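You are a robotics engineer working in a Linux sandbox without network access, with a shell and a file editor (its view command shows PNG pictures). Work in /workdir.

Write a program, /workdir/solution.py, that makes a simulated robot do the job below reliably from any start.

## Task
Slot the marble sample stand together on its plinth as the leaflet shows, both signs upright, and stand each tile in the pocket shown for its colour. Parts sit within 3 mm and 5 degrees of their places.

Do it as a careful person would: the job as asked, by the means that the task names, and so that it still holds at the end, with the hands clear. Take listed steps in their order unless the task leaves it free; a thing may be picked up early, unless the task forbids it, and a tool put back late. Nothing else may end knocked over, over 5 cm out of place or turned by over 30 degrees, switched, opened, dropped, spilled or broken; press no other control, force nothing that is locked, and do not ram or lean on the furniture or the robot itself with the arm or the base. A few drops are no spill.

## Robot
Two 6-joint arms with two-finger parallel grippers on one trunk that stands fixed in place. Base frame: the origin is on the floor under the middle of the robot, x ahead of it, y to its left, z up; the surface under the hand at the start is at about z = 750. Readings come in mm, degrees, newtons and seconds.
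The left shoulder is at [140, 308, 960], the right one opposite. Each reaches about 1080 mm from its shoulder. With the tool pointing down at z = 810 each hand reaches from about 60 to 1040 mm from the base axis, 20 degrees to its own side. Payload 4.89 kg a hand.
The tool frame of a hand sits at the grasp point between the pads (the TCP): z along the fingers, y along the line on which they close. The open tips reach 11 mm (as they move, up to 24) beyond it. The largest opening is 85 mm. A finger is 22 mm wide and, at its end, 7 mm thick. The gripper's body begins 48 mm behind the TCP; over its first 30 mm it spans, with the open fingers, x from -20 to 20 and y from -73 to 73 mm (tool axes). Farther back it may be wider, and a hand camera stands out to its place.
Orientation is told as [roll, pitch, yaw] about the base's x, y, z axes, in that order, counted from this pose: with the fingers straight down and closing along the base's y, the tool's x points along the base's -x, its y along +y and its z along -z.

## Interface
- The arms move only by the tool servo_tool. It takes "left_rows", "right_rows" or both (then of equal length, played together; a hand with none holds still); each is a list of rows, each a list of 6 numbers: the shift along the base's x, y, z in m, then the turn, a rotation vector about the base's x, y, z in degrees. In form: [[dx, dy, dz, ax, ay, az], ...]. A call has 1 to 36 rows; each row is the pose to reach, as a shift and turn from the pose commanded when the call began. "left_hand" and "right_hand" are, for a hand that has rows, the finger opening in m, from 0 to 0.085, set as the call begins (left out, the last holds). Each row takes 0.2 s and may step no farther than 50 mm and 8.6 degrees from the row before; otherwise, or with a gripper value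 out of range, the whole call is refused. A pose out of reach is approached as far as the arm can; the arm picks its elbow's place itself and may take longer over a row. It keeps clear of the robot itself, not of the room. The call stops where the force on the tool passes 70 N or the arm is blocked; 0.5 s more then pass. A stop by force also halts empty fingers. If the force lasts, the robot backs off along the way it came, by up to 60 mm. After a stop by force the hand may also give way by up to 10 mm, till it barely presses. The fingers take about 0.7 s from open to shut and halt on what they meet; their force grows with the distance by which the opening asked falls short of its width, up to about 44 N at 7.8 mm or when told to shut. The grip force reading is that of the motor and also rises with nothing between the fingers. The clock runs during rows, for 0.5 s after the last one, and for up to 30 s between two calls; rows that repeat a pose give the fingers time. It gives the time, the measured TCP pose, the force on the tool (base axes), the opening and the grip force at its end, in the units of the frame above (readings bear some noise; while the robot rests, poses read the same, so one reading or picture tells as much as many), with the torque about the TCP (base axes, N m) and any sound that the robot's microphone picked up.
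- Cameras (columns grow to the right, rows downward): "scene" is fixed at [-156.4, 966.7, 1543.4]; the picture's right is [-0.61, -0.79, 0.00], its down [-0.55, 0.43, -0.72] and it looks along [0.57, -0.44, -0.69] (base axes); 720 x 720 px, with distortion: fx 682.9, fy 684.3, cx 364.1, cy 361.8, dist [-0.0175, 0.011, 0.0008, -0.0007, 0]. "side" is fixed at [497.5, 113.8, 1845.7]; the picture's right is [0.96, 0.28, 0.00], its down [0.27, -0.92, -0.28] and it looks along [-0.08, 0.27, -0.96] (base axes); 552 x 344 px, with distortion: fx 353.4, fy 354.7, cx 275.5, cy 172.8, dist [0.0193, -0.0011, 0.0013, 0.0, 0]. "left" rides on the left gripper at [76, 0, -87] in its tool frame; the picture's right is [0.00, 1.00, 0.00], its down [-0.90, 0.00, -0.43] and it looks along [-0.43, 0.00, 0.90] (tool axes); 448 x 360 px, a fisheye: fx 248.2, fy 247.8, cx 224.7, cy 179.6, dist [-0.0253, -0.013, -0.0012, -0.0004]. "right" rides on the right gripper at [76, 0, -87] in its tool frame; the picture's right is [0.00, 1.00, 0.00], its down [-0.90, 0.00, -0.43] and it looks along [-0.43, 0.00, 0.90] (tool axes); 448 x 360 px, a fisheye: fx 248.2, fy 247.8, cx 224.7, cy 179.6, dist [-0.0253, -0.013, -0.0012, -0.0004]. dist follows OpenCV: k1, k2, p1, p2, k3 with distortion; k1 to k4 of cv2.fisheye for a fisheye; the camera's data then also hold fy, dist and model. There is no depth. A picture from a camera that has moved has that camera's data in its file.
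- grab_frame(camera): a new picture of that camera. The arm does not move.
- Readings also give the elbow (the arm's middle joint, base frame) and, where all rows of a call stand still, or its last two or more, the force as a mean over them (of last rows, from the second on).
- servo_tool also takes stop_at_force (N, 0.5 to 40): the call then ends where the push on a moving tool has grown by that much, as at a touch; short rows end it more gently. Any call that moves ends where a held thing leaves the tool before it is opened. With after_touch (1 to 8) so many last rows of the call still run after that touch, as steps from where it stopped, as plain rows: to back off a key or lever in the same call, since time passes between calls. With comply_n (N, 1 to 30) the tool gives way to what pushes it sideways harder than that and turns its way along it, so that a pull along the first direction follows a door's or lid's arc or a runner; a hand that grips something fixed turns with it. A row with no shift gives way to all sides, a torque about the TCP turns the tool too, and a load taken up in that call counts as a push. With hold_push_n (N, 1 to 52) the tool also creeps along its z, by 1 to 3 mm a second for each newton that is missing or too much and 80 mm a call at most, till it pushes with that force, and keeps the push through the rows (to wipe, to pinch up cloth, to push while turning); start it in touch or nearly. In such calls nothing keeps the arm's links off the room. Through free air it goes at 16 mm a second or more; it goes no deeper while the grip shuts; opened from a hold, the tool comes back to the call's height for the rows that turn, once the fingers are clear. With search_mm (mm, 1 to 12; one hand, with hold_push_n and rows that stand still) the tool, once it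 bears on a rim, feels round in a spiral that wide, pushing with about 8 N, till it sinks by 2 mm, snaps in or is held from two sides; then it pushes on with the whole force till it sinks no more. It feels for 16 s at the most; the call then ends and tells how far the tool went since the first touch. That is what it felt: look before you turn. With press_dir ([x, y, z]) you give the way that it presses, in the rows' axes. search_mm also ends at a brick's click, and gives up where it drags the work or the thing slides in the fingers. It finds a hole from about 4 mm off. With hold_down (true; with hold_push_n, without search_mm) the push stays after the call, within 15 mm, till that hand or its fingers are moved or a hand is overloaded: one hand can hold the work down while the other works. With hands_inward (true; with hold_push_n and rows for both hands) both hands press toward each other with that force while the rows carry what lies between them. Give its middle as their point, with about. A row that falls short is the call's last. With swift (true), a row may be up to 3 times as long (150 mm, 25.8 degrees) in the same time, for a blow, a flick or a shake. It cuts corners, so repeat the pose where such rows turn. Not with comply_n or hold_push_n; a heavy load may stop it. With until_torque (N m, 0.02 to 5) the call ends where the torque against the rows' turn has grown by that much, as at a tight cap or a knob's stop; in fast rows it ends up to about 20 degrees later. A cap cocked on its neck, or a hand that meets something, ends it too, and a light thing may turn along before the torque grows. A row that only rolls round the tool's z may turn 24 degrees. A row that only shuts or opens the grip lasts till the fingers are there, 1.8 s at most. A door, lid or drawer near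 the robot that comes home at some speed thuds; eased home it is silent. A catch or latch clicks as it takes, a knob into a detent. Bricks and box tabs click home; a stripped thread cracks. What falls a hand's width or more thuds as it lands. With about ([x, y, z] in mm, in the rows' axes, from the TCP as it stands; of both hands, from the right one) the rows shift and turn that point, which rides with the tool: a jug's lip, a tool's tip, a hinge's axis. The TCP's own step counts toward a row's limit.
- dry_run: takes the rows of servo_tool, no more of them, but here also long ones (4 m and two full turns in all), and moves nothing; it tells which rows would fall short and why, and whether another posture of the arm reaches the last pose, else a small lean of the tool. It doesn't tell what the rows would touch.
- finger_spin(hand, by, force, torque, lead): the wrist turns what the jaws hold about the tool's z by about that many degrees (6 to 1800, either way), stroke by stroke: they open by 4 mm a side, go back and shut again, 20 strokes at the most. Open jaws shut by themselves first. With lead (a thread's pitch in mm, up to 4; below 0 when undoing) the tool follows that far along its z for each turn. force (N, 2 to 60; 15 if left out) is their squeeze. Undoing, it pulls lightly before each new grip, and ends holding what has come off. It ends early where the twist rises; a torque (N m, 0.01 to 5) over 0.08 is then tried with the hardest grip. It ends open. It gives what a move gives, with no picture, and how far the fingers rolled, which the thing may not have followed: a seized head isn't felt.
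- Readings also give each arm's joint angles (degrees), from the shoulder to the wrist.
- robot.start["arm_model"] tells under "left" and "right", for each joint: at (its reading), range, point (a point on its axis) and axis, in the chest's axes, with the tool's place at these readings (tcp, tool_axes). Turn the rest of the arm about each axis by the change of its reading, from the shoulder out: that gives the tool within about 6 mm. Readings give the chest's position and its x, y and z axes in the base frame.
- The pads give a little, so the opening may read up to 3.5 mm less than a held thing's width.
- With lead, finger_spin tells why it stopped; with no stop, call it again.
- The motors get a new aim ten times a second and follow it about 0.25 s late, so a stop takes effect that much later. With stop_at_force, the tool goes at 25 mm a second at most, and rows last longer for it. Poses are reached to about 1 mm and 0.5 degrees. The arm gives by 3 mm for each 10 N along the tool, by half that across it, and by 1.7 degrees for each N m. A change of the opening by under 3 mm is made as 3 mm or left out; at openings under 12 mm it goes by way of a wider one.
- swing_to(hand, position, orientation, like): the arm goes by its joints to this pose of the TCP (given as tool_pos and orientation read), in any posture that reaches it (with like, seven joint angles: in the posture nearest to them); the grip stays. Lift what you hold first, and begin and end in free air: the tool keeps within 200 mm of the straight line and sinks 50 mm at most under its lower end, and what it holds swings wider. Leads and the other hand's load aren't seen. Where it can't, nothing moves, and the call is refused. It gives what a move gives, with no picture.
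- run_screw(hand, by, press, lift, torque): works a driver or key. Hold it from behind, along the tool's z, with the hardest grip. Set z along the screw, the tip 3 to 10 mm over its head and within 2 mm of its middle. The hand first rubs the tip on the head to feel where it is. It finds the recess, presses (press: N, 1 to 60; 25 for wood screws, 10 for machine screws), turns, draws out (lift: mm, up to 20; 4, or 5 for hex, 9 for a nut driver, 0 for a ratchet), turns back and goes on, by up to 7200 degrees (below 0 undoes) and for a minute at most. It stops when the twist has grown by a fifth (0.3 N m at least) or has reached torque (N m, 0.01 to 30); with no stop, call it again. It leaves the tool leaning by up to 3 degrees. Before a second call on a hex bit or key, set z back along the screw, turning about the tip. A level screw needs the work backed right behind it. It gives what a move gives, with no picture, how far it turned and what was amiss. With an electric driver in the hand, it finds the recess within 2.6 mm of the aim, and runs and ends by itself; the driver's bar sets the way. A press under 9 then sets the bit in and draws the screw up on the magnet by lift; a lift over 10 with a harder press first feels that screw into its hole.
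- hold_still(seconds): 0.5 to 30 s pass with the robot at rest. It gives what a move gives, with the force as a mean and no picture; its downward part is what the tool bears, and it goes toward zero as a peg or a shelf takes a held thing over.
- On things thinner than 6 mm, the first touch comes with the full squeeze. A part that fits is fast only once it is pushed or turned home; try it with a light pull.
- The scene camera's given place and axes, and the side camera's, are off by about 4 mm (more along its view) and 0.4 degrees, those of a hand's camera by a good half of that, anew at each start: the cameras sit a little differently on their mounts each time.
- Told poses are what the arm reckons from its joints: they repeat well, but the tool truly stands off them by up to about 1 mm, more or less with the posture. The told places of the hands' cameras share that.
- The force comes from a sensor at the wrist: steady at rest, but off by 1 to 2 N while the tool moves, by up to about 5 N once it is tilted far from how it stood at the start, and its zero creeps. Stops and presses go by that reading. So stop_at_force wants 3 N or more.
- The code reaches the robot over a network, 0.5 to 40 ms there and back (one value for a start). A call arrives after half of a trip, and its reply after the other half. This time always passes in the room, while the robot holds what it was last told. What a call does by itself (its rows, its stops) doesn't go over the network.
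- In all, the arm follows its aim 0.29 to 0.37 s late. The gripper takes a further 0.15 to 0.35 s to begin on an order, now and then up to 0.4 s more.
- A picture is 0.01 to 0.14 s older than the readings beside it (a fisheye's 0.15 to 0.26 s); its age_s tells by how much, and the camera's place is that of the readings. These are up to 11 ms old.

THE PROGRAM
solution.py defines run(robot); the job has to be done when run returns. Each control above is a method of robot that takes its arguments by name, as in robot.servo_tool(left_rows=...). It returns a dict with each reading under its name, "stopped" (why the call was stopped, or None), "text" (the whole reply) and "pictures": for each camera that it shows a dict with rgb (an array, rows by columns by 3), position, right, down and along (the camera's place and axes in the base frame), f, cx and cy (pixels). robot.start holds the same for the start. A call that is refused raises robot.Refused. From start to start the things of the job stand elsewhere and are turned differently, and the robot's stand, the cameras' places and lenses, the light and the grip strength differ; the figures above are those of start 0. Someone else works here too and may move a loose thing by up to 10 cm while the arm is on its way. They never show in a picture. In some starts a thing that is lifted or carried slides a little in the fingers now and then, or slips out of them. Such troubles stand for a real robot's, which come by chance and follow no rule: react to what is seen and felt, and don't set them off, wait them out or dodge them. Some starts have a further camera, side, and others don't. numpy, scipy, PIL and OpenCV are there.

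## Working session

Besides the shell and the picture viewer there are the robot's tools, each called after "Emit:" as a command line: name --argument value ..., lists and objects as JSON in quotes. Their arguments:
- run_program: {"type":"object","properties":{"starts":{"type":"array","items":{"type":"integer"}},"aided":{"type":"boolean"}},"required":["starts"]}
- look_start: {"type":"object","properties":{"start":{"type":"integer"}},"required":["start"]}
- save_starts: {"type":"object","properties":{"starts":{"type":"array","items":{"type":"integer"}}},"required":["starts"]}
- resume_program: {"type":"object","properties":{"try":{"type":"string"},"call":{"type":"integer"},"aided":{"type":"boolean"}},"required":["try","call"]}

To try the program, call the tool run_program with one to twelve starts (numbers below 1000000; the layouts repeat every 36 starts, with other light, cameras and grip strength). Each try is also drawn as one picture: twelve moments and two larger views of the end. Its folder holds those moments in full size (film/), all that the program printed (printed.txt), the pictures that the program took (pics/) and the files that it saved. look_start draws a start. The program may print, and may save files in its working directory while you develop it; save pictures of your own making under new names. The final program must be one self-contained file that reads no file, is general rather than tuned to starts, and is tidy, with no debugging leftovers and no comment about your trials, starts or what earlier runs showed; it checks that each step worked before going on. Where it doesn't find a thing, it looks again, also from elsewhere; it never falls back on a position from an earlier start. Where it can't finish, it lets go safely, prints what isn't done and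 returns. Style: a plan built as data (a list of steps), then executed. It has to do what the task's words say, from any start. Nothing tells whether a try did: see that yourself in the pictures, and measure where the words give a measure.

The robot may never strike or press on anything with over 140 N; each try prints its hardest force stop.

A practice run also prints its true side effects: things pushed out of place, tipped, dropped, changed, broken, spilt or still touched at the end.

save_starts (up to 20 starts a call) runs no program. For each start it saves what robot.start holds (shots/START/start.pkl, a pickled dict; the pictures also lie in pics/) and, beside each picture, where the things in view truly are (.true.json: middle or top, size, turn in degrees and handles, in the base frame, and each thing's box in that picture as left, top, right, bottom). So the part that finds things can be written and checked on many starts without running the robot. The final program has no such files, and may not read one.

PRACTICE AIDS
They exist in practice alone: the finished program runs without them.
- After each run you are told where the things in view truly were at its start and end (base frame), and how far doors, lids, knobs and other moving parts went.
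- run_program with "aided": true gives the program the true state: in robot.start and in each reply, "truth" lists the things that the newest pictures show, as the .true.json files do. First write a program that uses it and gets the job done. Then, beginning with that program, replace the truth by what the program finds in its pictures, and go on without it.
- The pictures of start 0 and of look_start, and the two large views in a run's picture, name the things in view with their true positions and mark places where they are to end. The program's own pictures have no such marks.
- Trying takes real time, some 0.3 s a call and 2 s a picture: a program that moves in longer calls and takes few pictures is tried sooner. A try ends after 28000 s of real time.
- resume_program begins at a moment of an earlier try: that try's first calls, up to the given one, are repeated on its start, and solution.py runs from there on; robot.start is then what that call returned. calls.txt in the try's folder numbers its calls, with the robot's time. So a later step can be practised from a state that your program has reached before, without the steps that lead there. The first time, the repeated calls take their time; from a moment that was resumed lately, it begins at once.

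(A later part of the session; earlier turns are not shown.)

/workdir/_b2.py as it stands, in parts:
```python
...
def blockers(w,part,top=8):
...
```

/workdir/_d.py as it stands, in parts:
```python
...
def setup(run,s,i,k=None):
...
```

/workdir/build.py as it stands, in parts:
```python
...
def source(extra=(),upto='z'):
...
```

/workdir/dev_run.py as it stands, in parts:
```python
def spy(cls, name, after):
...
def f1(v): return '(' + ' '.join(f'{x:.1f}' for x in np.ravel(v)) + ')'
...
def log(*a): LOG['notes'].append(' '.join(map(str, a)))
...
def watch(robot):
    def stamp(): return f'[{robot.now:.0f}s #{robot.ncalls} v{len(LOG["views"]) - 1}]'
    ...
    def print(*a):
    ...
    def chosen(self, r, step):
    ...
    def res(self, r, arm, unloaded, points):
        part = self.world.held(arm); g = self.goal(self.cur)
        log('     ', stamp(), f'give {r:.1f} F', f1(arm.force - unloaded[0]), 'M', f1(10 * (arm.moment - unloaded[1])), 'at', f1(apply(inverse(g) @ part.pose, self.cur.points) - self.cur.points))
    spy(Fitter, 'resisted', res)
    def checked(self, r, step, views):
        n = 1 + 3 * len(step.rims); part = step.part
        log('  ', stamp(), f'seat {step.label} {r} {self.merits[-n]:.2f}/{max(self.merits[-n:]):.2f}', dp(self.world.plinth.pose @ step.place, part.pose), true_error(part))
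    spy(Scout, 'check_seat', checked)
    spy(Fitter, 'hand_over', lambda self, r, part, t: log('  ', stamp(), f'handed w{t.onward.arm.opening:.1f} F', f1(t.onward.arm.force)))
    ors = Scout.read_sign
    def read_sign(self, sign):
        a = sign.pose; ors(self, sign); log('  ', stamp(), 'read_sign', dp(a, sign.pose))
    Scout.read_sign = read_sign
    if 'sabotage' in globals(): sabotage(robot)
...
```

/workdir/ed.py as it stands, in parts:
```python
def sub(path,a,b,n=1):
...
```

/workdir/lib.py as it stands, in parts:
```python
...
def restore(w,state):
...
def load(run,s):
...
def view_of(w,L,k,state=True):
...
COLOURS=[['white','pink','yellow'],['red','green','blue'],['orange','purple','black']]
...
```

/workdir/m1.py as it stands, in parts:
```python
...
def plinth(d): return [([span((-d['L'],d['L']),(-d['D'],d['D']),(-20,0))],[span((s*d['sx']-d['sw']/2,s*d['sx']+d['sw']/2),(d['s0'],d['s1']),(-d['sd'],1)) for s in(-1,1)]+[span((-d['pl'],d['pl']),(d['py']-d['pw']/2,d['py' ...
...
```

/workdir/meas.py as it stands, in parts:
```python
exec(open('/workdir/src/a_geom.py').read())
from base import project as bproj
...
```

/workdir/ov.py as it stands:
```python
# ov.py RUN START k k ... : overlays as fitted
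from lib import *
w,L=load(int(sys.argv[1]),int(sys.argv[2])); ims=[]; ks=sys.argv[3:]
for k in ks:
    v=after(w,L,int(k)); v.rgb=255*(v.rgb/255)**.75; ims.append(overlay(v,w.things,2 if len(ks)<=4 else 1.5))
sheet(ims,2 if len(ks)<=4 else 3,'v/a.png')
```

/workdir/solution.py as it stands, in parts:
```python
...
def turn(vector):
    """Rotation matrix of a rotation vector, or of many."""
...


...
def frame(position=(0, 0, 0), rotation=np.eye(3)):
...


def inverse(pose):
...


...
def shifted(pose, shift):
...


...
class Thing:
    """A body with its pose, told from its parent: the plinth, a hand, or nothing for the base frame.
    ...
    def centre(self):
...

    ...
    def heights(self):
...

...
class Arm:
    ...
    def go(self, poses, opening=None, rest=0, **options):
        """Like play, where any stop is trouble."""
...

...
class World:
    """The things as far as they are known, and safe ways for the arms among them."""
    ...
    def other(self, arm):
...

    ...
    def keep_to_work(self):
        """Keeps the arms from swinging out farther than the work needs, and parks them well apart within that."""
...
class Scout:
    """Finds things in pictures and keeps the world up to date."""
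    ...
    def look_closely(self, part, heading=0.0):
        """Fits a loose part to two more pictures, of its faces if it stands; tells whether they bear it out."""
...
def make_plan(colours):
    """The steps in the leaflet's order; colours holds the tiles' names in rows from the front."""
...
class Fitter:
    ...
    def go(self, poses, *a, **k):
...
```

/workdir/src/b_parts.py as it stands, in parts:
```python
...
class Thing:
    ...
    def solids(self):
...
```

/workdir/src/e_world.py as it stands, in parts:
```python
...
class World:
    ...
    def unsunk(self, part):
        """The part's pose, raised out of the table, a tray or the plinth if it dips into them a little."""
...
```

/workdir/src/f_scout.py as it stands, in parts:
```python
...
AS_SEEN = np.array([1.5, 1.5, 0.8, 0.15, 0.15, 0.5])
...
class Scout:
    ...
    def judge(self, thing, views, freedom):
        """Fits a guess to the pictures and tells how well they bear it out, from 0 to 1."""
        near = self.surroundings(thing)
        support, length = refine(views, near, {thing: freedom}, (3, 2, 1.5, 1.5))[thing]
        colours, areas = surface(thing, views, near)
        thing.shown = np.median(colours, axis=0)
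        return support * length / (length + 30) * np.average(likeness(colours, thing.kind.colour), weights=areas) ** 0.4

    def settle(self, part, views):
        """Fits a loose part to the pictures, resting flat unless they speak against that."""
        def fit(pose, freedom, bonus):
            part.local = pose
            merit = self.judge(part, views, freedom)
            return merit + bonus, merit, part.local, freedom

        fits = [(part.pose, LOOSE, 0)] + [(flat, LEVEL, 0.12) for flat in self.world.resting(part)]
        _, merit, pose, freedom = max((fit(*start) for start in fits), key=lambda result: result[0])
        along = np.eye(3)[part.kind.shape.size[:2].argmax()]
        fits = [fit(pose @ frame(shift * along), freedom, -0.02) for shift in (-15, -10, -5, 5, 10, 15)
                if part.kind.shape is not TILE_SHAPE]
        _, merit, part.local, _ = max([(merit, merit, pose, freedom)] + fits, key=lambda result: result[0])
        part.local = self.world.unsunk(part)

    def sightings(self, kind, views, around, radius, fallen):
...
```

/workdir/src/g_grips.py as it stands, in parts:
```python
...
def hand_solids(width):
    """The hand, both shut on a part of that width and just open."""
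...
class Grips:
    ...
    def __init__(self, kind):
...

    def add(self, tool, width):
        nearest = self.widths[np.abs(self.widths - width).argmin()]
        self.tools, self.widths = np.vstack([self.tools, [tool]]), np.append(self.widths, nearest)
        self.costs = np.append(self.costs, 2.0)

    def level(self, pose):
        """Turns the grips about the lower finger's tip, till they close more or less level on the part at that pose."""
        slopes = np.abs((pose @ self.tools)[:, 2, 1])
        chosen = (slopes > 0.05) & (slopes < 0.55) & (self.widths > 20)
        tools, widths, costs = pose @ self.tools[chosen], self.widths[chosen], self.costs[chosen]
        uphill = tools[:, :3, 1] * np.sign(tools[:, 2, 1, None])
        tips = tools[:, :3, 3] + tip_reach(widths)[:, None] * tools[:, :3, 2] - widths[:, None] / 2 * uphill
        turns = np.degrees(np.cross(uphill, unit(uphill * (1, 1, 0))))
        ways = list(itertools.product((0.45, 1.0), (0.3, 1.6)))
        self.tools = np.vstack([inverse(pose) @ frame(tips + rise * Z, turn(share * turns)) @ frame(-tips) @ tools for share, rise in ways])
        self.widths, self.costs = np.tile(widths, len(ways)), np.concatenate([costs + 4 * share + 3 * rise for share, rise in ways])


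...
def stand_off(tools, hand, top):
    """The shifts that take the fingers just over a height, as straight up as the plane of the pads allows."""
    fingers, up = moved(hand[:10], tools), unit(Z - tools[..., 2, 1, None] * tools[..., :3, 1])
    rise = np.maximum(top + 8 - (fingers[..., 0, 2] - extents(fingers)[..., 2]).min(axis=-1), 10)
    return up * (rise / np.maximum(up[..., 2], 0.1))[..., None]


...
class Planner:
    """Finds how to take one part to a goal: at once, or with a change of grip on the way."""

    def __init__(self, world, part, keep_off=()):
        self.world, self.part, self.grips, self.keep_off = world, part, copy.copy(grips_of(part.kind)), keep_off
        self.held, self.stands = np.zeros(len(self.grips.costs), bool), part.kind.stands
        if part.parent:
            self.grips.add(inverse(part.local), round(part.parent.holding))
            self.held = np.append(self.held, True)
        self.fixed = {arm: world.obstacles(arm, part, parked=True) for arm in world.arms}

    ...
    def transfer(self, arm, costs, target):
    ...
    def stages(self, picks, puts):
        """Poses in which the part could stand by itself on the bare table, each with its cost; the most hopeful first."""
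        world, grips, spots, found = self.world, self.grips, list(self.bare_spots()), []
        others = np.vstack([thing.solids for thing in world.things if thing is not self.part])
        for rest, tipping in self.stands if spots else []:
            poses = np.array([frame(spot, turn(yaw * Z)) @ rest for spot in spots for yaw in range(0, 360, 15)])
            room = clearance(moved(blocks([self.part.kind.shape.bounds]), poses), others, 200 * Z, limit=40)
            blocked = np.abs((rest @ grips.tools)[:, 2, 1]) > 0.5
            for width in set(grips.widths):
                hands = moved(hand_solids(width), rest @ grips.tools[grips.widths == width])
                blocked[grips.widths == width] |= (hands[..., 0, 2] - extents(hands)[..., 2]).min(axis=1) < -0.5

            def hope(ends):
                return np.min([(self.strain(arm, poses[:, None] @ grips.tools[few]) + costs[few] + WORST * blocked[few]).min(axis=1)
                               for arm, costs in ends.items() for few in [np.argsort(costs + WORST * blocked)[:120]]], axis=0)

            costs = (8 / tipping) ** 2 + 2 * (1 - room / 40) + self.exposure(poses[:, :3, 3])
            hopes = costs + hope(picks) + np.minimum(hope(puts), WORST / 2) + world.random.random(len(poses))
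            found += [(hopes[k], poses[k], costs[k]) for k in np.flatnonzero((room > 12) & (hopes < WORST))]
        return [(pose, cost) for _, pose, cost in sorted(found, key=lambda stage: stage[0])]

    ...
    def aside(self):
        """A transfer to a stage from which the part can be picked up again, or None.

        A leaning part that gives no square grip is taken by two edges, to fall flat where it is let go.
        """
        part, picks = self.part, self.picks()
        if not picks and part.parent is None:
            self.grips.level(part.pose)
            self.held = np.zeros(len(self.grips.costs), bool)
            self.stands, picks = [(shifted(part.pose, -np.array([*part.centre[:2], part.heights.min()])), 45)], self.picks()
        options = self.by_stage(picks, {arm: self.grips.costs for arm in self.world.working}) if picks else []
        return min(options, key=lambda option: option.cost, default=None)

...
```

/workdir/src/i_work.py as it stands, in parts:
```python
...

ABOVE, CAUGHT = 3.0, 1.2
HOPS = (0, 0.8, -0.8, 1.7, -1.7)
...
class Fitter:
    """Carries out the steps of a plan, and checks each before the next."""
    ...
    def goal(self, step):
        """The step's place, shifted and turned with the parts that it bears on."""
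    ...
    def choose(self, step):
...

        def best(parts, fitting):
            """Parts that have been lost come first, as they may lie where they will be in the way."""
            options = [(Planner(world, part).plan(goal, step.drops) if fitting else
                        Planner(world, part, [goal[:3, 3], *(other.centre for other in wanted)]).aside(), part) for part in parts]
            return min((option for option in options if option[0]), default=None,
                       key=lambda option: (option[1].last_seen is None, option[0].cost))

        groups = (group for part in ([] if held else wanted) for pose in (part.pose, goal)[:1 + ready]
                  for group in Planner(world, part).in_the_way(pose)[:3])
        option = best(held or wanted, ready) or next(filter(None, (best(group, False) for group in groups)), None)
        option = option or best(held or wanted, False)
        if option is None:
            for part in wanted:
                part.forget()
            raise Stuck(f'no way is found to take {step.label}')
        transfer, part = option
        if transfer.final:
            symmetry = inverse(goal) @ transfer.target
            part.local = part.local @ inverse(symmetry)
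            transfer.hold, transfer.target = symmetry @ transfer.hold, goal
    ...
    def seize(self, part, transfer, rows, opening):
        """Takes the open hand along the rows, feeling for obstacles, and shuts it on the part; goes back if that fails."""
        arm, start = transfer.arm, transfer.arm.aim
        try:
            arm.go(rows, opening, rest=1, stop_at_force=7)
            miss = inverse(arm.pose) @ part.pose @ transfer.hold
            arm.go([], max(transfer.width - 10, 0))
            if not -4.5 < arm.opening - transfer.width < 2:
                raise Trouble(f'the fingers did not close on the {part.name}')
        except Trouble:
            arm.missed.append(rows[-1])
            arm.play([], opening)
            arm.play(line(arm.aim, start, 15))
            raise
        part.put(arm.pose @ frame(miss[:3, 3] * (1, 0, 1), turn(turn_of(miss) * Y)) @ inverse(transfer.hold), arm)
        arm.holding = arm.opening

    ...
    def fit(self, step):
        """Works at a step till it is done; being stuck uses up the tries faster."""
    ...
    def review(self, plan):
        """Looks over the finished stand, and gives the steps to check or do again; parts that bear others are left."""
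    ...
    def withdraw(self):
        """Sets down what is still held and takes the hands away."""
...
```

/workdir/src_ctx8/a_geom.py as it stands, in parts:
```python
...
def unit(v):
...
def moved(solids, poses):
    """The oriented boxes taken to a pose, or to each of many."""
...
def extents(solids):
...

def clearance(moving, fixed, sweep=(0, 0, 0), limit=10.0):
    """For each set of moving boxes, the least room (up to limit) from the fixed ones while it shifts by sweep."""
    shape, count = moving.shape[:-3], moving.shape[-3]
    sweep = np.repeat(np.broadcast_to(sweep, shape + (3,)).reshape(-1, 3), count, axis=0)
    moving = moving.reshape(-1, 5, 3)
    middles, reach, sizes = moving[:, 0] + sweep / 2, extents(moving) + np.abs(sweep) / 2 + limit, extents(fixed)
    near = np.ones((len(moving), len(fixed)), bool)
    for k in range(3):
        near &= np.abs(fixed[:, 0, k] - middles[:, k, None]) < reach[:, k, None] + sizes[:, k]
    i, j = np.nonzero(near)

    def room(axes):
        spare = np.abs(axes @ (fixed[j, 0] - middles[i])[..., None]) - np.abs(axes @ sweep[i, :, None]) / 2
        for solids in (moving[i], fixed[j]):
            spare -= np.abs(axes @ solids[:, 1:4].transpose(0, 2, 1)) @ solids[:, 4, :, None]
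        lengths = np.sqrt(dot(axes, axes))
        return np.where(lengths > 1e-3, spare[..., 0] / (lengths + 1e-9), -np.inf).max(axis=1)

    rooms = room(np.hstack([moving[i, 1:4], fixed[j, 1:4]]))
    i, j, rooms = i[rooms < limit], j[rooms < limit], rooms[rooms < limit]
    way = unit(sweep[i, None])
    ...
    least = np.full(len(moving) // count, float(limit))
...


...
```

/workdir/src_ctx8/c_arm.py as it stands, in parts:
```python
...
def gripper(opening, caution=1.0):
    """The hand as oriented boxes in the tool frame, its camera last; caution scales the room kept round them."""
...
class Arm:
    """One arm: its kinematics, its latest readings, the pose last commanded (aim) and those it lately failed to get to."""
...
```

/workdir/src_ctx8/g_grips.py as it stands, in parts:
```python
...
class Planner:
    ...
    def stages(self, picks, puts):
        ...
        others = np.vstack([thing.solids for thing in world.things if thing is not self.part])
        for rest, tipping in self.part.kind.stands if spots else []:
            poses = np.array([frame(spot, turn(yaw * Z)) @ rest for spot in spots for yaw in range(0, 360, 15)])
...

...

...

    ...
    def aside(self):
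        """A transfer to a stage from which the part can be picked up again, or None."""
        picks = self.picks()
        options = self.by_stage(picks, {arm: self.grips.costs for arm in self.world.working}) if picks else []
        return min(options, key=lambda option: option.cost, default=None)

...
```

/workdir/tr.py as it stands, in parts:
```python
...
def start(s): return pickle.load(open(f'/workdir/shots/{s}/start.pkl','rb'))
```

View /workdir/v/a.png

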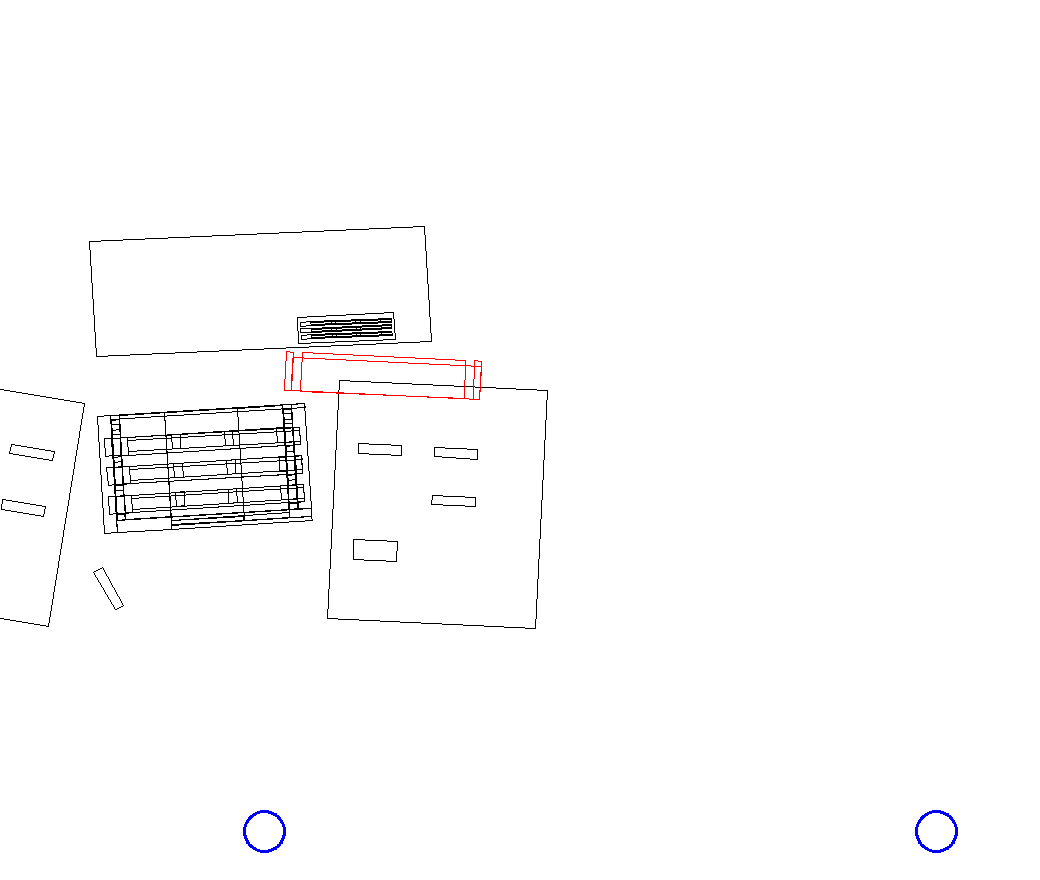

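```bash
cd /workdir && python - <<'EOF'
from ed import sub
sub('src/g_grips.py','''        """A transfer to a stage from which the part can be picked up again, or None.

        A leaning part that gives no square grip is taken by two edges, to fall flat where it is let go.
        """
        part, picks = self.part, self.picks()
        if not picks and part.parent is None:
            self.grips.level(part.pose)
            self.held = np.zeros(len(self.grips.costs), bool)
            self.stands, picks = [(shifted(part.pose, -np.array([*part.centre[:2], part.heights.min()])), 45)], self.picks()
''','''        """A transfer to a stage from which the part can be picked up again, or None."""
        picks = self.picks()
''')
sub('src/g_grips.py','''        self.held, self.stands = np.zeros(len(self.grips.costs), bool), part.kind.stands
''','''        if askew:
            self.grips.level(part.pose)
        self.held = np.zeros(len(self.grips.costs), bool)
''')
sub('src/g_grips.py','''def __init__(self, world, part, keep_off=()):''','''def __init__(self, world, part, keep_off=(), askew=False):''')
sub('src/g_grips.py','''for rest, tipping in self.stands if spots else []:''','''for rest, tipping in self.part.kind.stands if spots else []:''')
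sub('src/g_grips.py','''        """Turns the grips about the lower finger's tip, till they close more or less level on the part at that pose."""''',
'''        """Adds grips on two edges of the part as it leans at that pose: turned toward level about the lower finger's tip."""''')
sub('src/g_grips.py','''        ways = list(itertools.product((0.45, 1.0), (0.3, 1.6)))
        self.tools = np.vstack([inverse(pose) @ frame(tips + rise * Z, turn(share * turns)) @ frame(-tips) @ tools for share, rise in ways])
        self.widths, self.costs = np.tile(widths, len(ways)), np.concatenate([costs + 4 * share + 3 * rise for share, rise in ways])
''','''        for share, rise in itertools.product((0.45, 1.0), (0.3, 1.6)) if chosen.any() else []:
            self.add(inverse(pose) @ frame(tips + rise * Z, turn(share * turns)) @ frame(-tips) @ tools, widths, costs + 4 * share + 3 * rise)
''')
sub('src/g_grips.py','''    def add(self, tool, width):
        nearest = self.widths[np.abs(self.widths - width).argmin()]
        self.tools, self.widths = np.vstack([self.tools, [tool]]), np.append(self.widths, nearest)
        self.costs = np.append(self.costs, 2.0)
''','''    def add(self, tools, widths, costs):
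        self.tools, self.widths, self.costs = np.vstack([self.tools, tools]), np.append(self.widths, widths), np.append(self.costs, costs)
''')
sub('src/g_grips.py','''            self.grips.add(inverse(part.local), round(part.parent.holding))
''','''            self.grips.add([inverse(part.local)], min(self.grips.widths, key=lambda width: abs(width - part.parent.holding)), 2.0)
''')
sub('src/i_work.py','''        def best(parts, fitting):''','''        def best(parts, fitting, askew=False):''')
sub('src/i_work.py','''            options = [(Planner(world, part).plan(goal, step.drops) if fitting else
                        Planner(world, part, [goal[:3, 3], *(other.centre for other in wanted)]).aside(), part) for part in parts]''',
'''            keep_off = [goal[:3, 3], *(other.centre for other in wanted)]
            options = [(Planner(world, part, (), askew).plan(goal, step.drops) if fitting else
                        Planner(world, part, keep_off, askew).aside(), part) for part in parts]''')
sub('src/i_work.py','''        option = option or best(held or wanted, False)
''','''        option = option or best(held or wanted, ready, askew=True)
''')
EOF
cat > mkresume.py <<'EOF'
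# mkresume.py RUN START VIEW STEP [NSTEPS]: solution.py that goes on from the state stored with that view; prints the call to resume at
import sys,pickle,base64,build
run,s,k,i=map(int,sys.argv[1:5]); n=int(sys.argv[5]) if len(sys.argv)>5 else 1
L=pickle.load(open(f'runs/{run:03d}_start{s}/log.pkl','rb')); V=L['views'][k]
import numpy as np
def plain(x):
    if isinstance(x,np.ndarray): return ('A',x.tolist())
    if isinstance(x,(list,tuple)): return [plain(y) for y in x]
    if isinstance(x,dict): return {a:plain(b) for a,b in x.items()}
    return x.item() if isinstance(x,np.generic) else x
D=dict(state=plain(V['state']),start={a:plain(b) for a,b in L['start'].items() if a in('arm_model','chest position')},fitted=L['steps'][i]['fitted'])
open('/tmp/dev_resume.py','w').write(f'''RESUME = {D!r}
def unplain(x):
    if isinstance(x,tuple): return np.array(x[1])
    if isinstance(x,list): return [unplain(y) for y in x]
    if isinstance(x,dict): return {{a:unplain(b) for a,b in x.items()}}
    return x
def run(robot):
    D=unplain(RESUME); robot.start.update(D['start']); w=World(robot); sc=Scout(w); f=Fitter(w,sc)
    par={{'plinth':w.plinth,'left':w.arms[0],'right':w.arms[1],None:None}}
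    for t,(l,p) in zip([w.plinth,w.leaflet,*w.trays,*w.parts],D['state']['things']): t.local=l; t.parent=par[p]
    for a,(c,b,cal,pose,aim,o) in zip(w.arms,D['state']['arms']): a.camera.local=c; a.balance=b; a.calibrated=cal; a.holding=o
    for t in w.parts:
        if not t.known: t.last_seen=Thing(t.name,t.kind,w.plinth.pose)
    w.keep_to_work(); plan=make_plan([['white','pink','yellow'],['red','green','blue'],['orange','purple','black']])
    for step,j in zip(plan,D['fitted']): step.part=w.parts[j]
    for p in w.loose:
        if p.kind is plan[{i}].kind and abs(p.pose[2,2])<.99: sc.look_closely(p)
    try:
        for step in plan[{i}:{i+n}]: f.fit(step)
        if {i+n}>=16:
            for step in f.review(plan): f.fit(step)
    except Trouble as e: print(e)
    f.withdraw()
''')
open('solution.py','w').write(build.source(['dev_log.py','/tmp/dev_resume.py','dev_run.py'])); print('call',V['call']-1)
EOF
python - <<'EOF'
from _d import *
for s,k in ((31,75),(33,128)):
    w,L,f,plan,rb=setup(18,s,6,k); p=w.parts[1]; p.local=w.unsunk(p)
    try: f.fit(plan[6])
    except KeyError: pass
    print(f.notes)
EOF
python mkresume.py 18 33 128 6; grep -n -E "^(4[0-9][0-9]) " runs/018_start33/calls.txt | awk '$2>795 && $2<815' | head -20
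```

```text
['<whi>lS4w12', 'lH34w50', 'lF0w6']
['lH31w50', 'lF0w6']
call 412
406:406 800.7 s servo_tool
407:407 802.0 s servo_tool
408:408 802.0 s grab_frame
409:409 805.4 s servo_tool
410:410 806.7 s servo_tool
411:411 806.7 s grab_frame
412:412 809.3 s servo_tool
413:413 809.3 s grab_frame
414:414 812.0 s servo_tool
415:415 812.0 s grab_frame
```

Emit:
resume_program --try "018_start33" --call 412 --aided true

```text
start 33: the program ran to its end; ended at 826 s after 9 calls; force stops 0; side effects: none; picture: runs/019_start33/film.png
truly, at the start (base frame, mm): slate plinth middle [514.0, 494.0, 760.0], turned -87.0 degrees; stepped side middle [548.0, 884.0, 829.0], turned -99.0 degrees; stepped side middle [494.0, 102.0, 829.0], turned -93.0 degrees; sample rail middle [322.0, 760.0, 774.0], turned -103.0 degrees; white marble tile middle [538.0, 275.0, 784.0], turned -93.0 degrees; pink marble tile middle [481.0, 814.0, 784.0], turned -99.0 degrees; yellow marble tile middle [473.0, 183.0, 784.0], turned -93.0 degrees; sample rail middle [410.0, 805.0, 774.0], turned -99.0 degrees; red marble tile middle [534.0, 709.0, 784.0], turned -99.0 degrees; green marble tile middle [418.0, 281.0, 784.0], turned -93.0 degrees; blue marble tile middle [550.0, 803.0, 784.0], turned -99.0 degrees; sample rail middle [331.0, 215.0, 774.0], turned -112.0 degrees; orange marble tile middle [533.0, 180.0, 784.0], turned -93.0 degrees; purple marble tile middle [478.0, 278.0, 784.0], turned -93.0 degrees; black marble tile middle [465.0, 721.0, 784.0], turned -99.0 degrees; header sign middle [599.0, 197.0, 779.0], turned -93.0 degrees
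truly, at the end (base frame, mm): slate plinth middle [514.0, 494.0, 760.0], turned -87.0 degrees; stepped side middle [514.0, 602.0, 833.0], turned -87.0 degrees; stepped side middle [526.0, 386.0, 833.0], turned -87.0 degrees; sample rail middle [512.0, 493.0, 811.0], turned 93.0 degrees; white marble tile middle [538.0, 275.0, 784.0], turned -93.0 degrees; pink marble tile middle [481.0, 814.0, 784.0], turned -99.0 degrees; yellow marble tile middle [473.0, 183.0, 784.0], turned -93.0 degrees; sample rail middle [547.0, 496.0, 835.0], turned -87.0 degrees; red marble tile middle [534.0, 709.0, 784.0], turned -99.0 degrees; green marble tile middle [411.0, 281.0, 784.0], turned -93.0 degrees; blue marble tile middle [550.0, 803.0, 784.0], turned -99.0 degrees; sample rail middle [476.0, 491.0, 787.0], turned 93.0 degrees; orange marble tile middle [533.0, 180.0, 784.0], turned -93.0 degrees; purple marble tile middle [364.0, 614.0, 780.0], turned 30.0 degrees; black marble tile middle [465.0, 721.0, 784.0], turned -99.0 degrees; header sign middle [630.0, 271.0, 762.0], turned -93.0 degrees
```

```bash
cd /workdir && cat runs/019_start33/printed.txt | tail; cat runs/019_start33/notes.txt | cut -c1-200 | tail -20
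```

```text
  !! [818s #5 v1] the header sign: no way is found to take the header sign
  !! [826s #9 v3] ^^^^^^^^^^^^^^^^^^^^^^^
  File "solution.py", line 2258, in new
    r = old(self, *a, **k); after(self, r, *a, **k); return r
  File "solution.py", line 1307, in seek
    self.find(world.unfitted, [(views, spot, 250)], fallen=True)
    ~~~~~~~~~^^^^^^^^^^^^^^^^^^^^^^^^^^^^^^^^^^^^^^^^^^^^^^^^^^^
  File "solution.py", line 1262, in find
    costs = [[colour_gap(guess.shown, thing.kind.colour) ** 2 - (known.get(thing) is guess)
              ~~~~~~~~~~^^^^^^^^^^^^^^^^^^^^^^^^^^^^^^^^
  File "solution.py", line 952, in colour_gap
    ratio = np.log((np.maximum(a, 0) + 8) / np.add(b, 8))
                    ~~~~~~~~~~^^^^^^
TypeError: '>=' not supported between instances of 'NoneType' and 'int'
```

```bash
cd /workdir && sed -i "s/t.local=l; t.parent=par\[p\]/t.local=l; t.parent=par[p]; t.shown=np.array(t.kind.colour,float)/" mkresume.py && python - <<'EOF'
from _b2 import *
w,L=load(19,33); w.keep_to_work(); restore(w,L['views'][2]['state']); p=w.parts[1]
w0,L0=load(18,33); restore(w0,L0['views'][128]['state']); print(w0.parts[1].pose)
vs=[view_of(w,L,k) for k in (0,1)]; p.pictures=vs; Scout(w).settle(p,vs); print(p.pose, L['views'][1]['truth'][-1])
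oi=Planner.__init__
def init(s,*a): oi(s,*a,askew=True)
Planner.__init__=init
blockers(w,p,6)
EOF
```

```text
[[ -0.05   0.39  -0.92 653.33]
 [ -1.    -0.02   0.04 269.96]
 [ -0.     0.92   0.39 751.62]
 [  0.     0.     0.     1.  ]]
[[ -0.05   0.39  -0.92 653.52]
 [ -1.    -0.02   0.04 270.1 ]
 [ -0.     0.92   0.39 752.85]
 [  0.     0.     0.     1.  ]] {'name': 'header sign', 'centre': [630.0, 271.0, 762.0], 'size': [244.0, 6.0, 50.0], 'yaw': -93.0, 'tilt': 113, 'foot_top_z': [750.0, 774.0]}
header sign (630.6 271.1 762.7) axes z (-0.0 0.9 0.4) h (-0.5 25.8) working ['left']
l w50 c10.7 (88.0 -4.5 25.2) (-0.0 -1.0 -0.2) {'table': -0.2, 'tray2': 0.9}
l w50 c10.7 (88.0 -4.5 25.2) (-0.0 -1.0 -0.2) {'table': -0.2, 'tray2': 0.9}
l w50 c6.8 (88.0 -5.7 24.7) (-0.0 -1.0 -0.2) {'table': -1.5, 'tray2': -0.4}
l w50 c6.8 (88.0 -5.7 24.7) (-0.0 -1.0 -0.2) {'table': -1.5, 'tray2': -0.4}
l w50 c10.9 (88.0 -4.5 25.2) (-0.1 -1.0 -0.2) {'table': -1.7, 'tray2': -0.6}
l w50 c10.9 (88.0 -4.5 25.2) (-0.1 -1.0 -0.2) {'table': -1.7, 'tray2': -0.6}
```

```bash
cd /workdir && python - <<'EOF'
from _b2 import *
w,L=load(19,33); w.keep_to_work()
vs=[view_of(w,L,k) for k in (0,1)]; p=w.parts[1]; p.pictures=vs; sc=Scout(w); sc.settle(p,vs); sc.judge(p,vs,AS_SEEN); print(p.heights.min())
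plan=make_plan(COLOURS); goal=w.plinth.pose@plan[6].place
P=Planner(w,p,askew=True); pk=P.picks(); print({a.name:np.sort(c)[:5] for a,c in pk.items()}); t=P.plan(goal); print(t and t.cost)
EOF
```

```text
748.3675259805101
{}
None
```

```bash
cd /workdir && python - <<'EOF'
from ed import sub
sub('src/f_scout.py','''        part.local = self.world.unsunk(part)
''','')
sub('src/f_scout.py','''        thing.shown = np.median(colours, axis=0)
''','''        thing.shown = np.median(colours, axis=0)
        if thing.kind.holds and thing.parent is None:
            thing.local = self.world.unsunk(thing)
''')
EOF
python mkresume.py 18 33 128 6
```

```text
call 412
```

Emit:
resume_program --try "018_start33" --call 412 --aided true

```text
start 33: the program ran to its end; ended at 1022 s after 102 calls; force stops 0; side effects: none; picture: runs/020_start33/film.png
truly, at the start (base frame, mm): slate plinth middle [514.0, 494.0, 760.0], turned -87.0 degrees; stepped side middle [548.0, 884.0, 829.0], turned -99.0 degrees; stepped side middle [494.0, 102.0, 829.0], turned -93.0 degrees; sample rail middle [322.0, 760.0, 774.0], turned -103.0 degrees; white marble tile middle [538.0, 275.0, 784.0], turned -93.0 degrees; pink marble tile middle [481.0, 814.0, 784.0], turned -99.0 degrees; yellow marble tile middle [473.0, 183.0, 784.0], turned -93.0 degrees; sample rail middle [410.0, 805.0, 774.0], turned -99.0 degrees; red marble tile middle [534.0, 709.0, 784.0], turned -99.0 degrees; green marble tile middle [418.0, 281.0, 784.0], turned -93.0 degrees; blue marble tile middle [550.0, 803.0, 784.0], turned -99.0 degrees; sample rail middle [331.0, 215.0, 774.0], turned -112.0 degrees; orange marble tile middle [533.0, 180.0, 784.0], turned -93.0 degrees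; purple marble tile middle [478.0, 278.0, 784.0], turned -93.0 degrees; black marble tile middle [465.0, 721.0, 784.0], turned -99.0 degrees; header sign middle [599.0, 197.0, 779.0], turned -93.0 degrees
truly, at the end (base frame, mm): slate plinth middle [514.0, 494.0, 760.0], turned -87.0 degrees; stepped side middle [514.0, 602.0, 833.0], turned -87.0 degrees; stepped side middle [526.0, 386.0, 833.0], turned -87.0 degrees; sample rail middle [512.0, 493.0, 811.0], turned 93.0 degrees; white marble tile middle [538.0, 275.0, 784.0], turned -93.0 degrees; pink marble tile middle [481.0, 814.0, 784.0], turned -99.0 degrees; yellow marble tile middle [473.0, 183.0, 784.0], turned -93.0 degrees; sample rail middle [547.0, 496.0, 835.0], turned -87.0 degrees; red marble tile middle [534.0, 709.0, 784.0], turned -99.0 degrees; green marble tile middle [410.0, 281.0, 784.0], turned -93.0 degrees; blue marble tile middle [550.0, 803.0, 784.0], turned -99.0 degrees; sample rail middle [476.0, 491.0, 787.0], turned 93.0 degrees; orange marble tile middle [533.0, 180.0, 784.0], turned -93.0 degrees; purple marble tile middle [364.0, 614.0, 780.0], turned 30.0 degrees; black marble tile middle [465.0, 721.0, 784.0], turned -99.0 degrees; header sign middle [642.0, 270.0, 760.0], turned -91.0 degrees
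```

```bash
cd /workdir && cat runs/020_start33/notes.txt | sed 's/  */ /g' | cut -c1-160 | tail -40
```

```text
[817s #5 v1] the header sign l HAND c37.0 w50 drop0.0 tip (88.0 -4.5 25.2) way (-0.0 -1.0 -0.2)
 [826s #7 v2] confirm 0.49 (-0.5 -0.1 -0.2)(0.4 -0.2 0.0) z-0.5 tilt22.8 ERR(-0.7 0.6 -0.4)t113/23
 [828s #9 v3] confirm 0.66 (-0.5 0.3 0.3)(-0.1 -0.1 -0.0) z-0.1 tilt22.9 ERR(-1.2 0.9 -0.1)t113/23
 !! [836s #13 v3] the header sign: the fingers did not close on the header sign
 [856s #24 v8] read_sign (0.3 -0.1 -0.9)(0.0 0.1 -0.0)
 [856s #24 v8] seek []
[856s #24 v8] the header sign l HAND c31.1 w50 drop0.0 tip (-88.0 -4.1 24.8) way (-0.0 -1.0 0.2)
 [868s #28 v9] confirm 0.43 (-1.0 0.3 0.8)(0.2 -0.1 0.2) z-0.1 tilt21.2 ERR(-0.5 0.9 -0.0)t110/21
 [871s #30 v10] confirm 0.57 (0.2 -0.4 0.3)(-0.0 0.1 -0.1) z-0.5 tilt21.2 ERR(-0.3 0.5 0.2)t110/21
 !! [879s #34 v10] the header sign: the fingers did not close on the header sign
 [902s #45 v15] read_sign (-0.8 -0.3 50.6)(0.0 179.9 0.0)
 [902s #45 v15] seek []
 !! [902s #45 v15] the header sign: no way is found to take the header sign
 [922s #55 v20] read_sign (0.5 0.1 -0.5)(-0.0 0.0 -0.0)
 [922s #55 v20] seek []
[922s #55 v20] the header sign l HAND c50.4 w50 drop0.0 tip (88.0 3.9 24.7) way (-0.0 1.0 0.2)
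 [934s #59 v21] confirm 0.39 (-0.1 -1.1 0.5)(-1.0 0.2 0.0) z-0.0 tilt20.6 ERR(0.8 -1.7 -0.4)t108/21
 [936s #61 v22] confirm 0.55 (0.1 -0.0 0.0)(-0.2 -0.0 -0.1) z-0.1 tilt20.9 ERR(1.0 -1.6 -0.4)t108/21
 [943s #63] stopped: stopped in row 1 (left hand): the held thing left the tool; the commanded pose is now the measured one
 !! [946s #65 v22] the header sign: the left arm was stopped: stopped in row 1 (left hand): the held thing left the tool; the commanded pose is now the measured
 [975s #78 v27] read_sign (-0.4 -0.3 -0.6)(0.0 -0.0 0.0)
 [975s #78 v27] seek []
 !! [975s #78 v27] the header sign: no way is found to take the header sign
 [991s #88 v32] read_sign (-0.4 -0.0 -0.4)(0.0 0.0 -0.0)
 [991s #88 v32] seek []
 !! [991s #88 v32] the header sign: no way is found to take the header sign
 [1015s #100 v37] read_sign (0.3 0.2 50.6)(0.0 179.9 0.0)
 [1015s #100 v37] seek []
 !! [1015s #100 v37] the header sign: no way is found to take the header sign
 !! [1015s #100 v37] the header sign could not be fitted
```

```bash
cd /workdir && ls runs/020_start33 runs/020_start33/film | head -40; sed -n 418,432p runs/020_start33/calls.txt; python ov.py 20 33 3 4 22 23
```

```text
runs/020_start33:
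calls.txt
film
film.png
log.pkl
notes.txt
pics
printed.txt
solution.py

runs/020_start33/film:
00_807s.png
01_807s.png
02_851s.png
03_851s.png
04_896s.png
05_896s.png
06_945s.png
07_945s.png
08_995s.png
09_995s.png
10_1022s.png
11_1022s.png
418 826.5 s servo_tool
419 826.5 s grab_frame
420 828.2 s servo_tool
421 828.2 s grab_frame
422 831.0 s servo_tool
423 832.9 s servo_tool
424 835.1 s servo_tool
425 836.4 s servo_tool
426 839.7 s servo_tool
427 839.7 s grab_frame
428 843.1 s servo_tool
429 844.4 s servo_tool
430 844.4 s grab_frame
431 850.9 s servo_tool
432 850.9 s grab_frame
```

View /workdir/v/a.png

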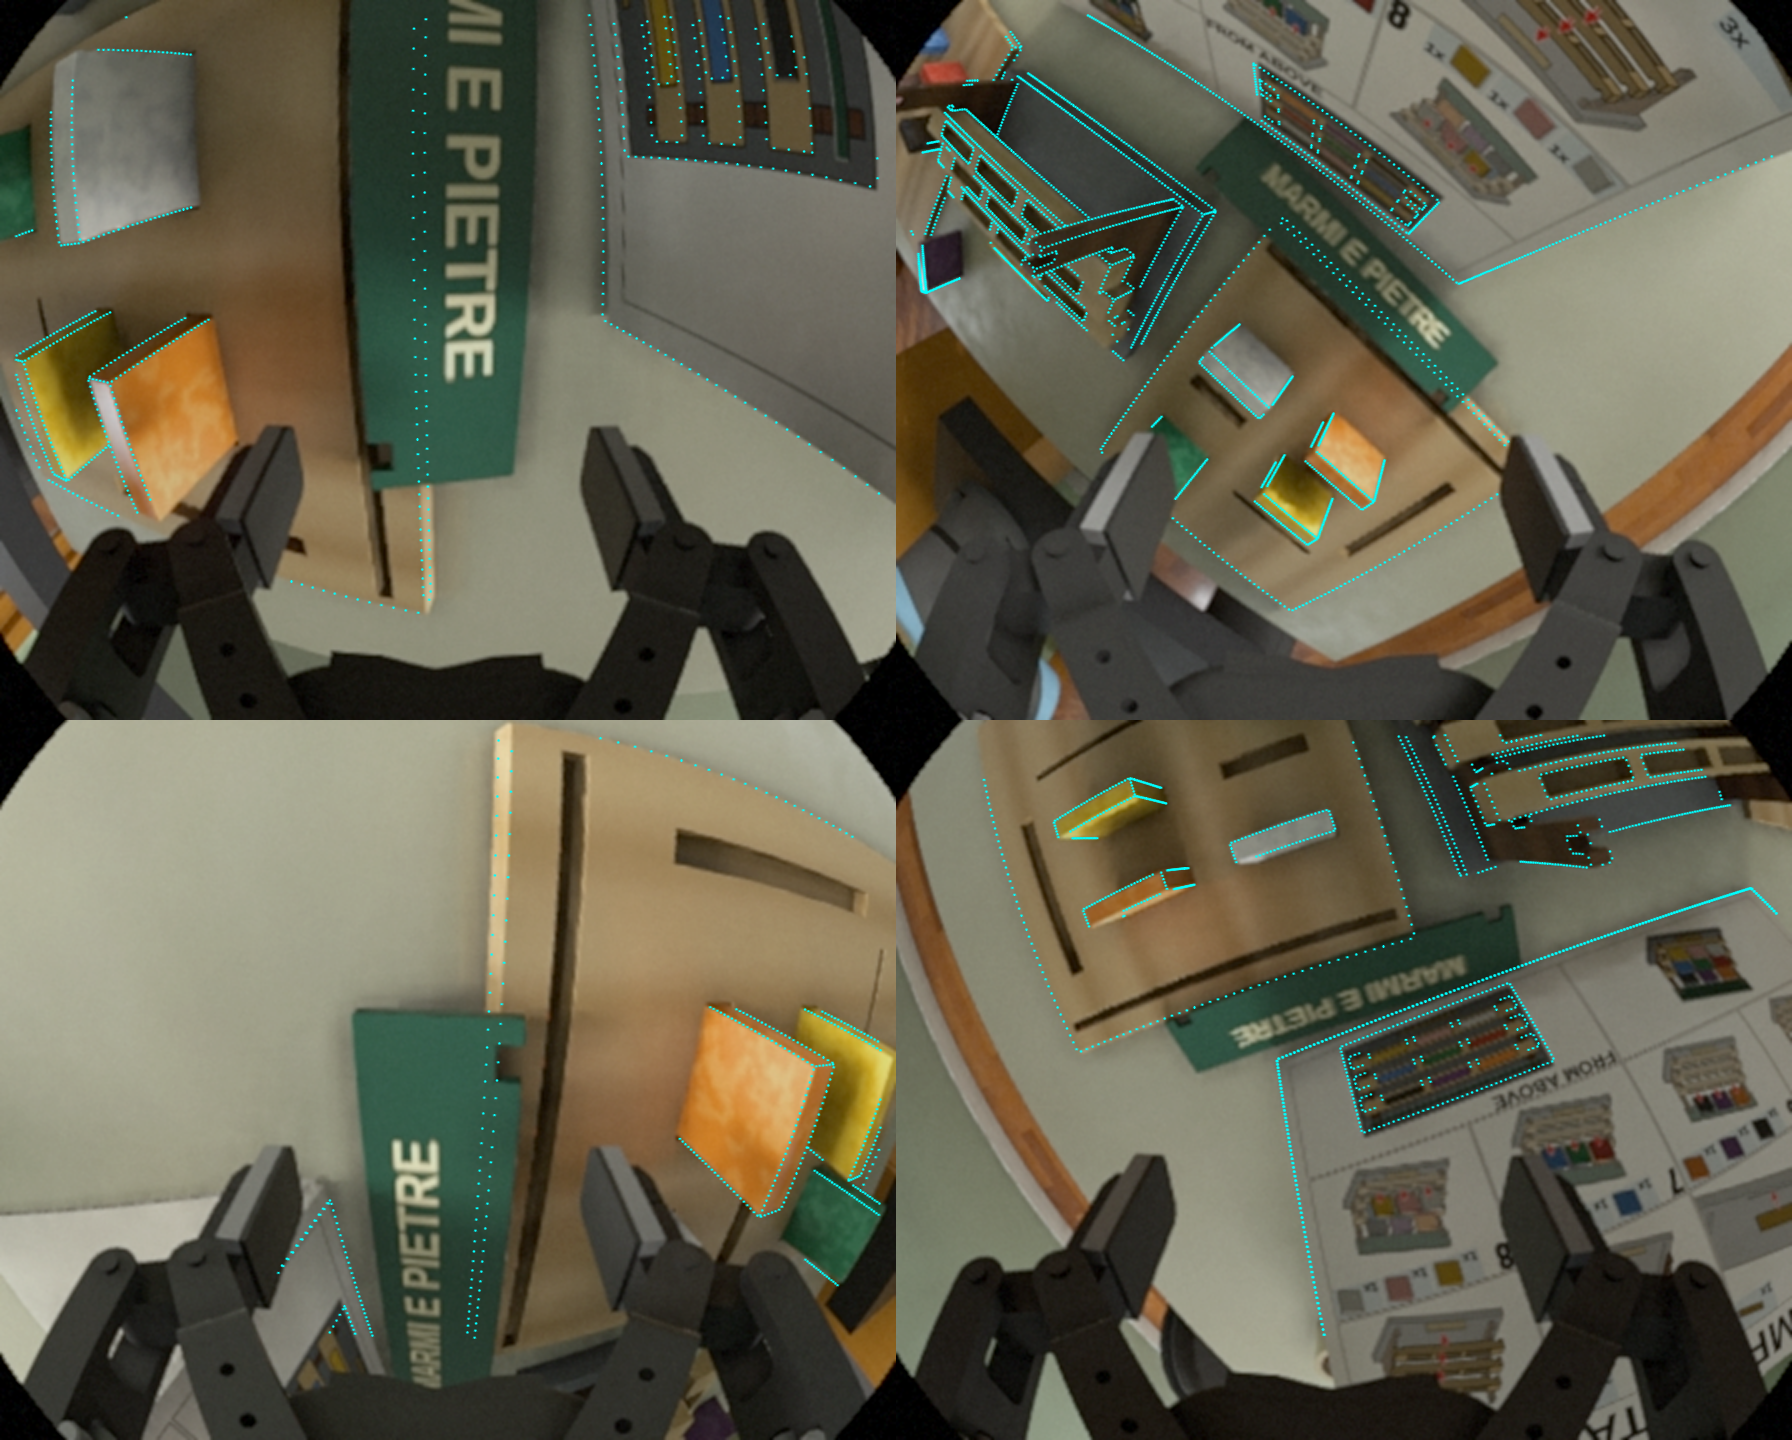

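```bash
cd /workdir && python - <<'EOF'
from ed import sub
sub('src/i_work.py','''            arm.go(rows, opening, rest=1, stop_at_force=7)
''','''            arm.go(rows, opening, rest=1, stop_at_force=7)
            if part.parent is None and lowest(moved(gripper(transfer.width), arm.pose)) < part.heights.min() + 1.5:
                arm.go([shifted(arm.aim, -SKIM * Z)], rest=1)
''')
sub('src/i_work.py','''ABOVE, CAUGHT = 3.0, 1.2''','''ABOVE, CAUGHT, SKIM = 3.0, 1.2, 2.0''')
sub('src/i_work.py','''shuts it on the part; goes back if that fails."""''','''shuts it on the part; goes back if that fails.

        Fingers that have only a low edge to take are set lightly on the surface first.
        """''')
sub('src/a_geom.py','''def clearance(moving''','''def lowest(solids):
    return (solids[..., 0, 2] - extents(solids)[..., 2]).min(axis=-1)


def clearance(moving''')
sub('src/g_grips.py','''    fingers, up = moved(hand[:10], tools), unit(Z - tools[..., 2, 1, None] * tools[..., :3, 1])
    rise = np.maximum(top + 8 - (fingers[..., 0, 2] - extents(fingers)[..., 2]).min(axis=-1), 10)
''','''    up = unit(Z - tools[..., 2, 1, None] * tools[..., :3, 1])
    rise = np.maximum(top + 8 - lowest(moved(hand[:10], tools)), 10)
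''')
sub('src/g_grips.py','''                hands = moved(hand_solids(width), rest @ grips.tools[grips.widths == width])
                blocked[grips.widths == width] |= (hands[..., 0, 2] - extents(hands)[..., 2]).min(axis=1) < -0.5
''','''                blocked[grips.widths == width] |= lowest(moved(hand_solids(width), rest @ grips.tools[grips.widths == width])) < -0.5
''')
sub('dev_run.py','''    spy(Fitter, 'hand_over',''','''    ogo = Arm.go
    def go(self, poses, opening=None, *a, **k):
        ogo(self, poses, opening, *a, **k)
        if opening is not None and not len(poses): log('     ', stamp(), f'grip {opening:.1f}->{self.opening:.1f} F', f1(self.force), 'lag', f1(self.pose[:3, 3] - self.aim[:3, 3]))
    Arm.go = go
    spy(Fitter, 'hand_over',''')
EOF
python mkresume.py 18 33 128 6
```

```text
call 412
```

Emit:
resume_program --try "018_start33" --call 412 --aided true

```text
start 33: the program ran to its end; ended at 1095 s after 148 calls; force stops 0; side effects: none; picture: runs/021_start33/film.png
truly, at the start (base frame, mm): slate plinth middle [514.0, 494.0, 760.0], turned -87.0 degrees; stepped side middle [548.0, 884.0, 829.0], turned -99.0 degrees; stepped side middle [494.0, 102.0, 829.0], turned -93.0 degrees; sample rail middle [322.0, 760.0, 774.0], turned -103.0 degrees; white marble tile middle [538.0, 275.0, 784.0], turned -93.0 degrees; pink marble tile middle [481.0, 814.0, 784.0], turned -99.0 degrees; yellow marble tile middle [473.0, 183.0, 784.0], turned -93.0 degrees; sample rail middle [410.0, 805.0, 774.0], turned -99.0 degrees; red marble tile middle [534.0, 709.0, 784.0], turned -99.0 degrees; green marble tile middle [418.0, 281.0, 784.0], turned -93.0 degrees; blue marble tile middle [550.0, 803.0, 784.0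], turned -99.0 degrees; sample rail middle [331.0, 215.0, 774.0], turned -112.0 degrees; orange marble tile middle [533.0, 180.0, 784.0], turned -93.0 degrees; purple marble tile middle [478.0, 278.0, 784.0], turned -93.0 degrees; black marble tile middle [465.0, 721.0, 784.0], turned -99.0 degrees; header sign middle [599.0, 197.0, 779.0], turned -93.0 degrees
truly, at the end (base frame, mm): slate plinth middle [514.0, 494.0, 760.0], turned -87.0 degrees; stepped side middle [514.0, 602.0, 833.0], turned -87.0 degrees; stepped side middle [526.0, 386.0, 833.0], turned -87.0 degrees; sample rail middle [512.0, 493.0, 811.0], turned 93.0 degrees; white marble tile middle [538.0, 275.0, 784.0], turned -93.0 degrees; pink marble tile middle [481.0, 814.0, 784.0], turned -99.0 degrees; yellow marble tile middle [473.0, 183.0, 784.0], turned -93.0 degrees; sample rail middle [548.0, 496.0, 835.0], turned -87.0 degrees; red marble tile middle [534.0, 709.0, 784.0], turned -99.0 degrees; green marble tile middle [411.0, 281.0, 784.0], turned -93.0 degrees; blue marble tile middle [550.0, 803.0, 784.0], turned -99.0 degrees; sample rail middle [476.0, 491.0, 787.0], turned 93.0 degrees; orange marble tile middle [533.0, 180.0, 784.0], turned -93.0 degrees; purple marble tile middle [364.0, 614.0, 780.0], turned 30.0 degrees; black marble tile middle [465.0, 721.0, 784.0], turned -99.0 degrees; header sign middle [573.0, 497.0, 911.0], turned -87.0 degrees
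```

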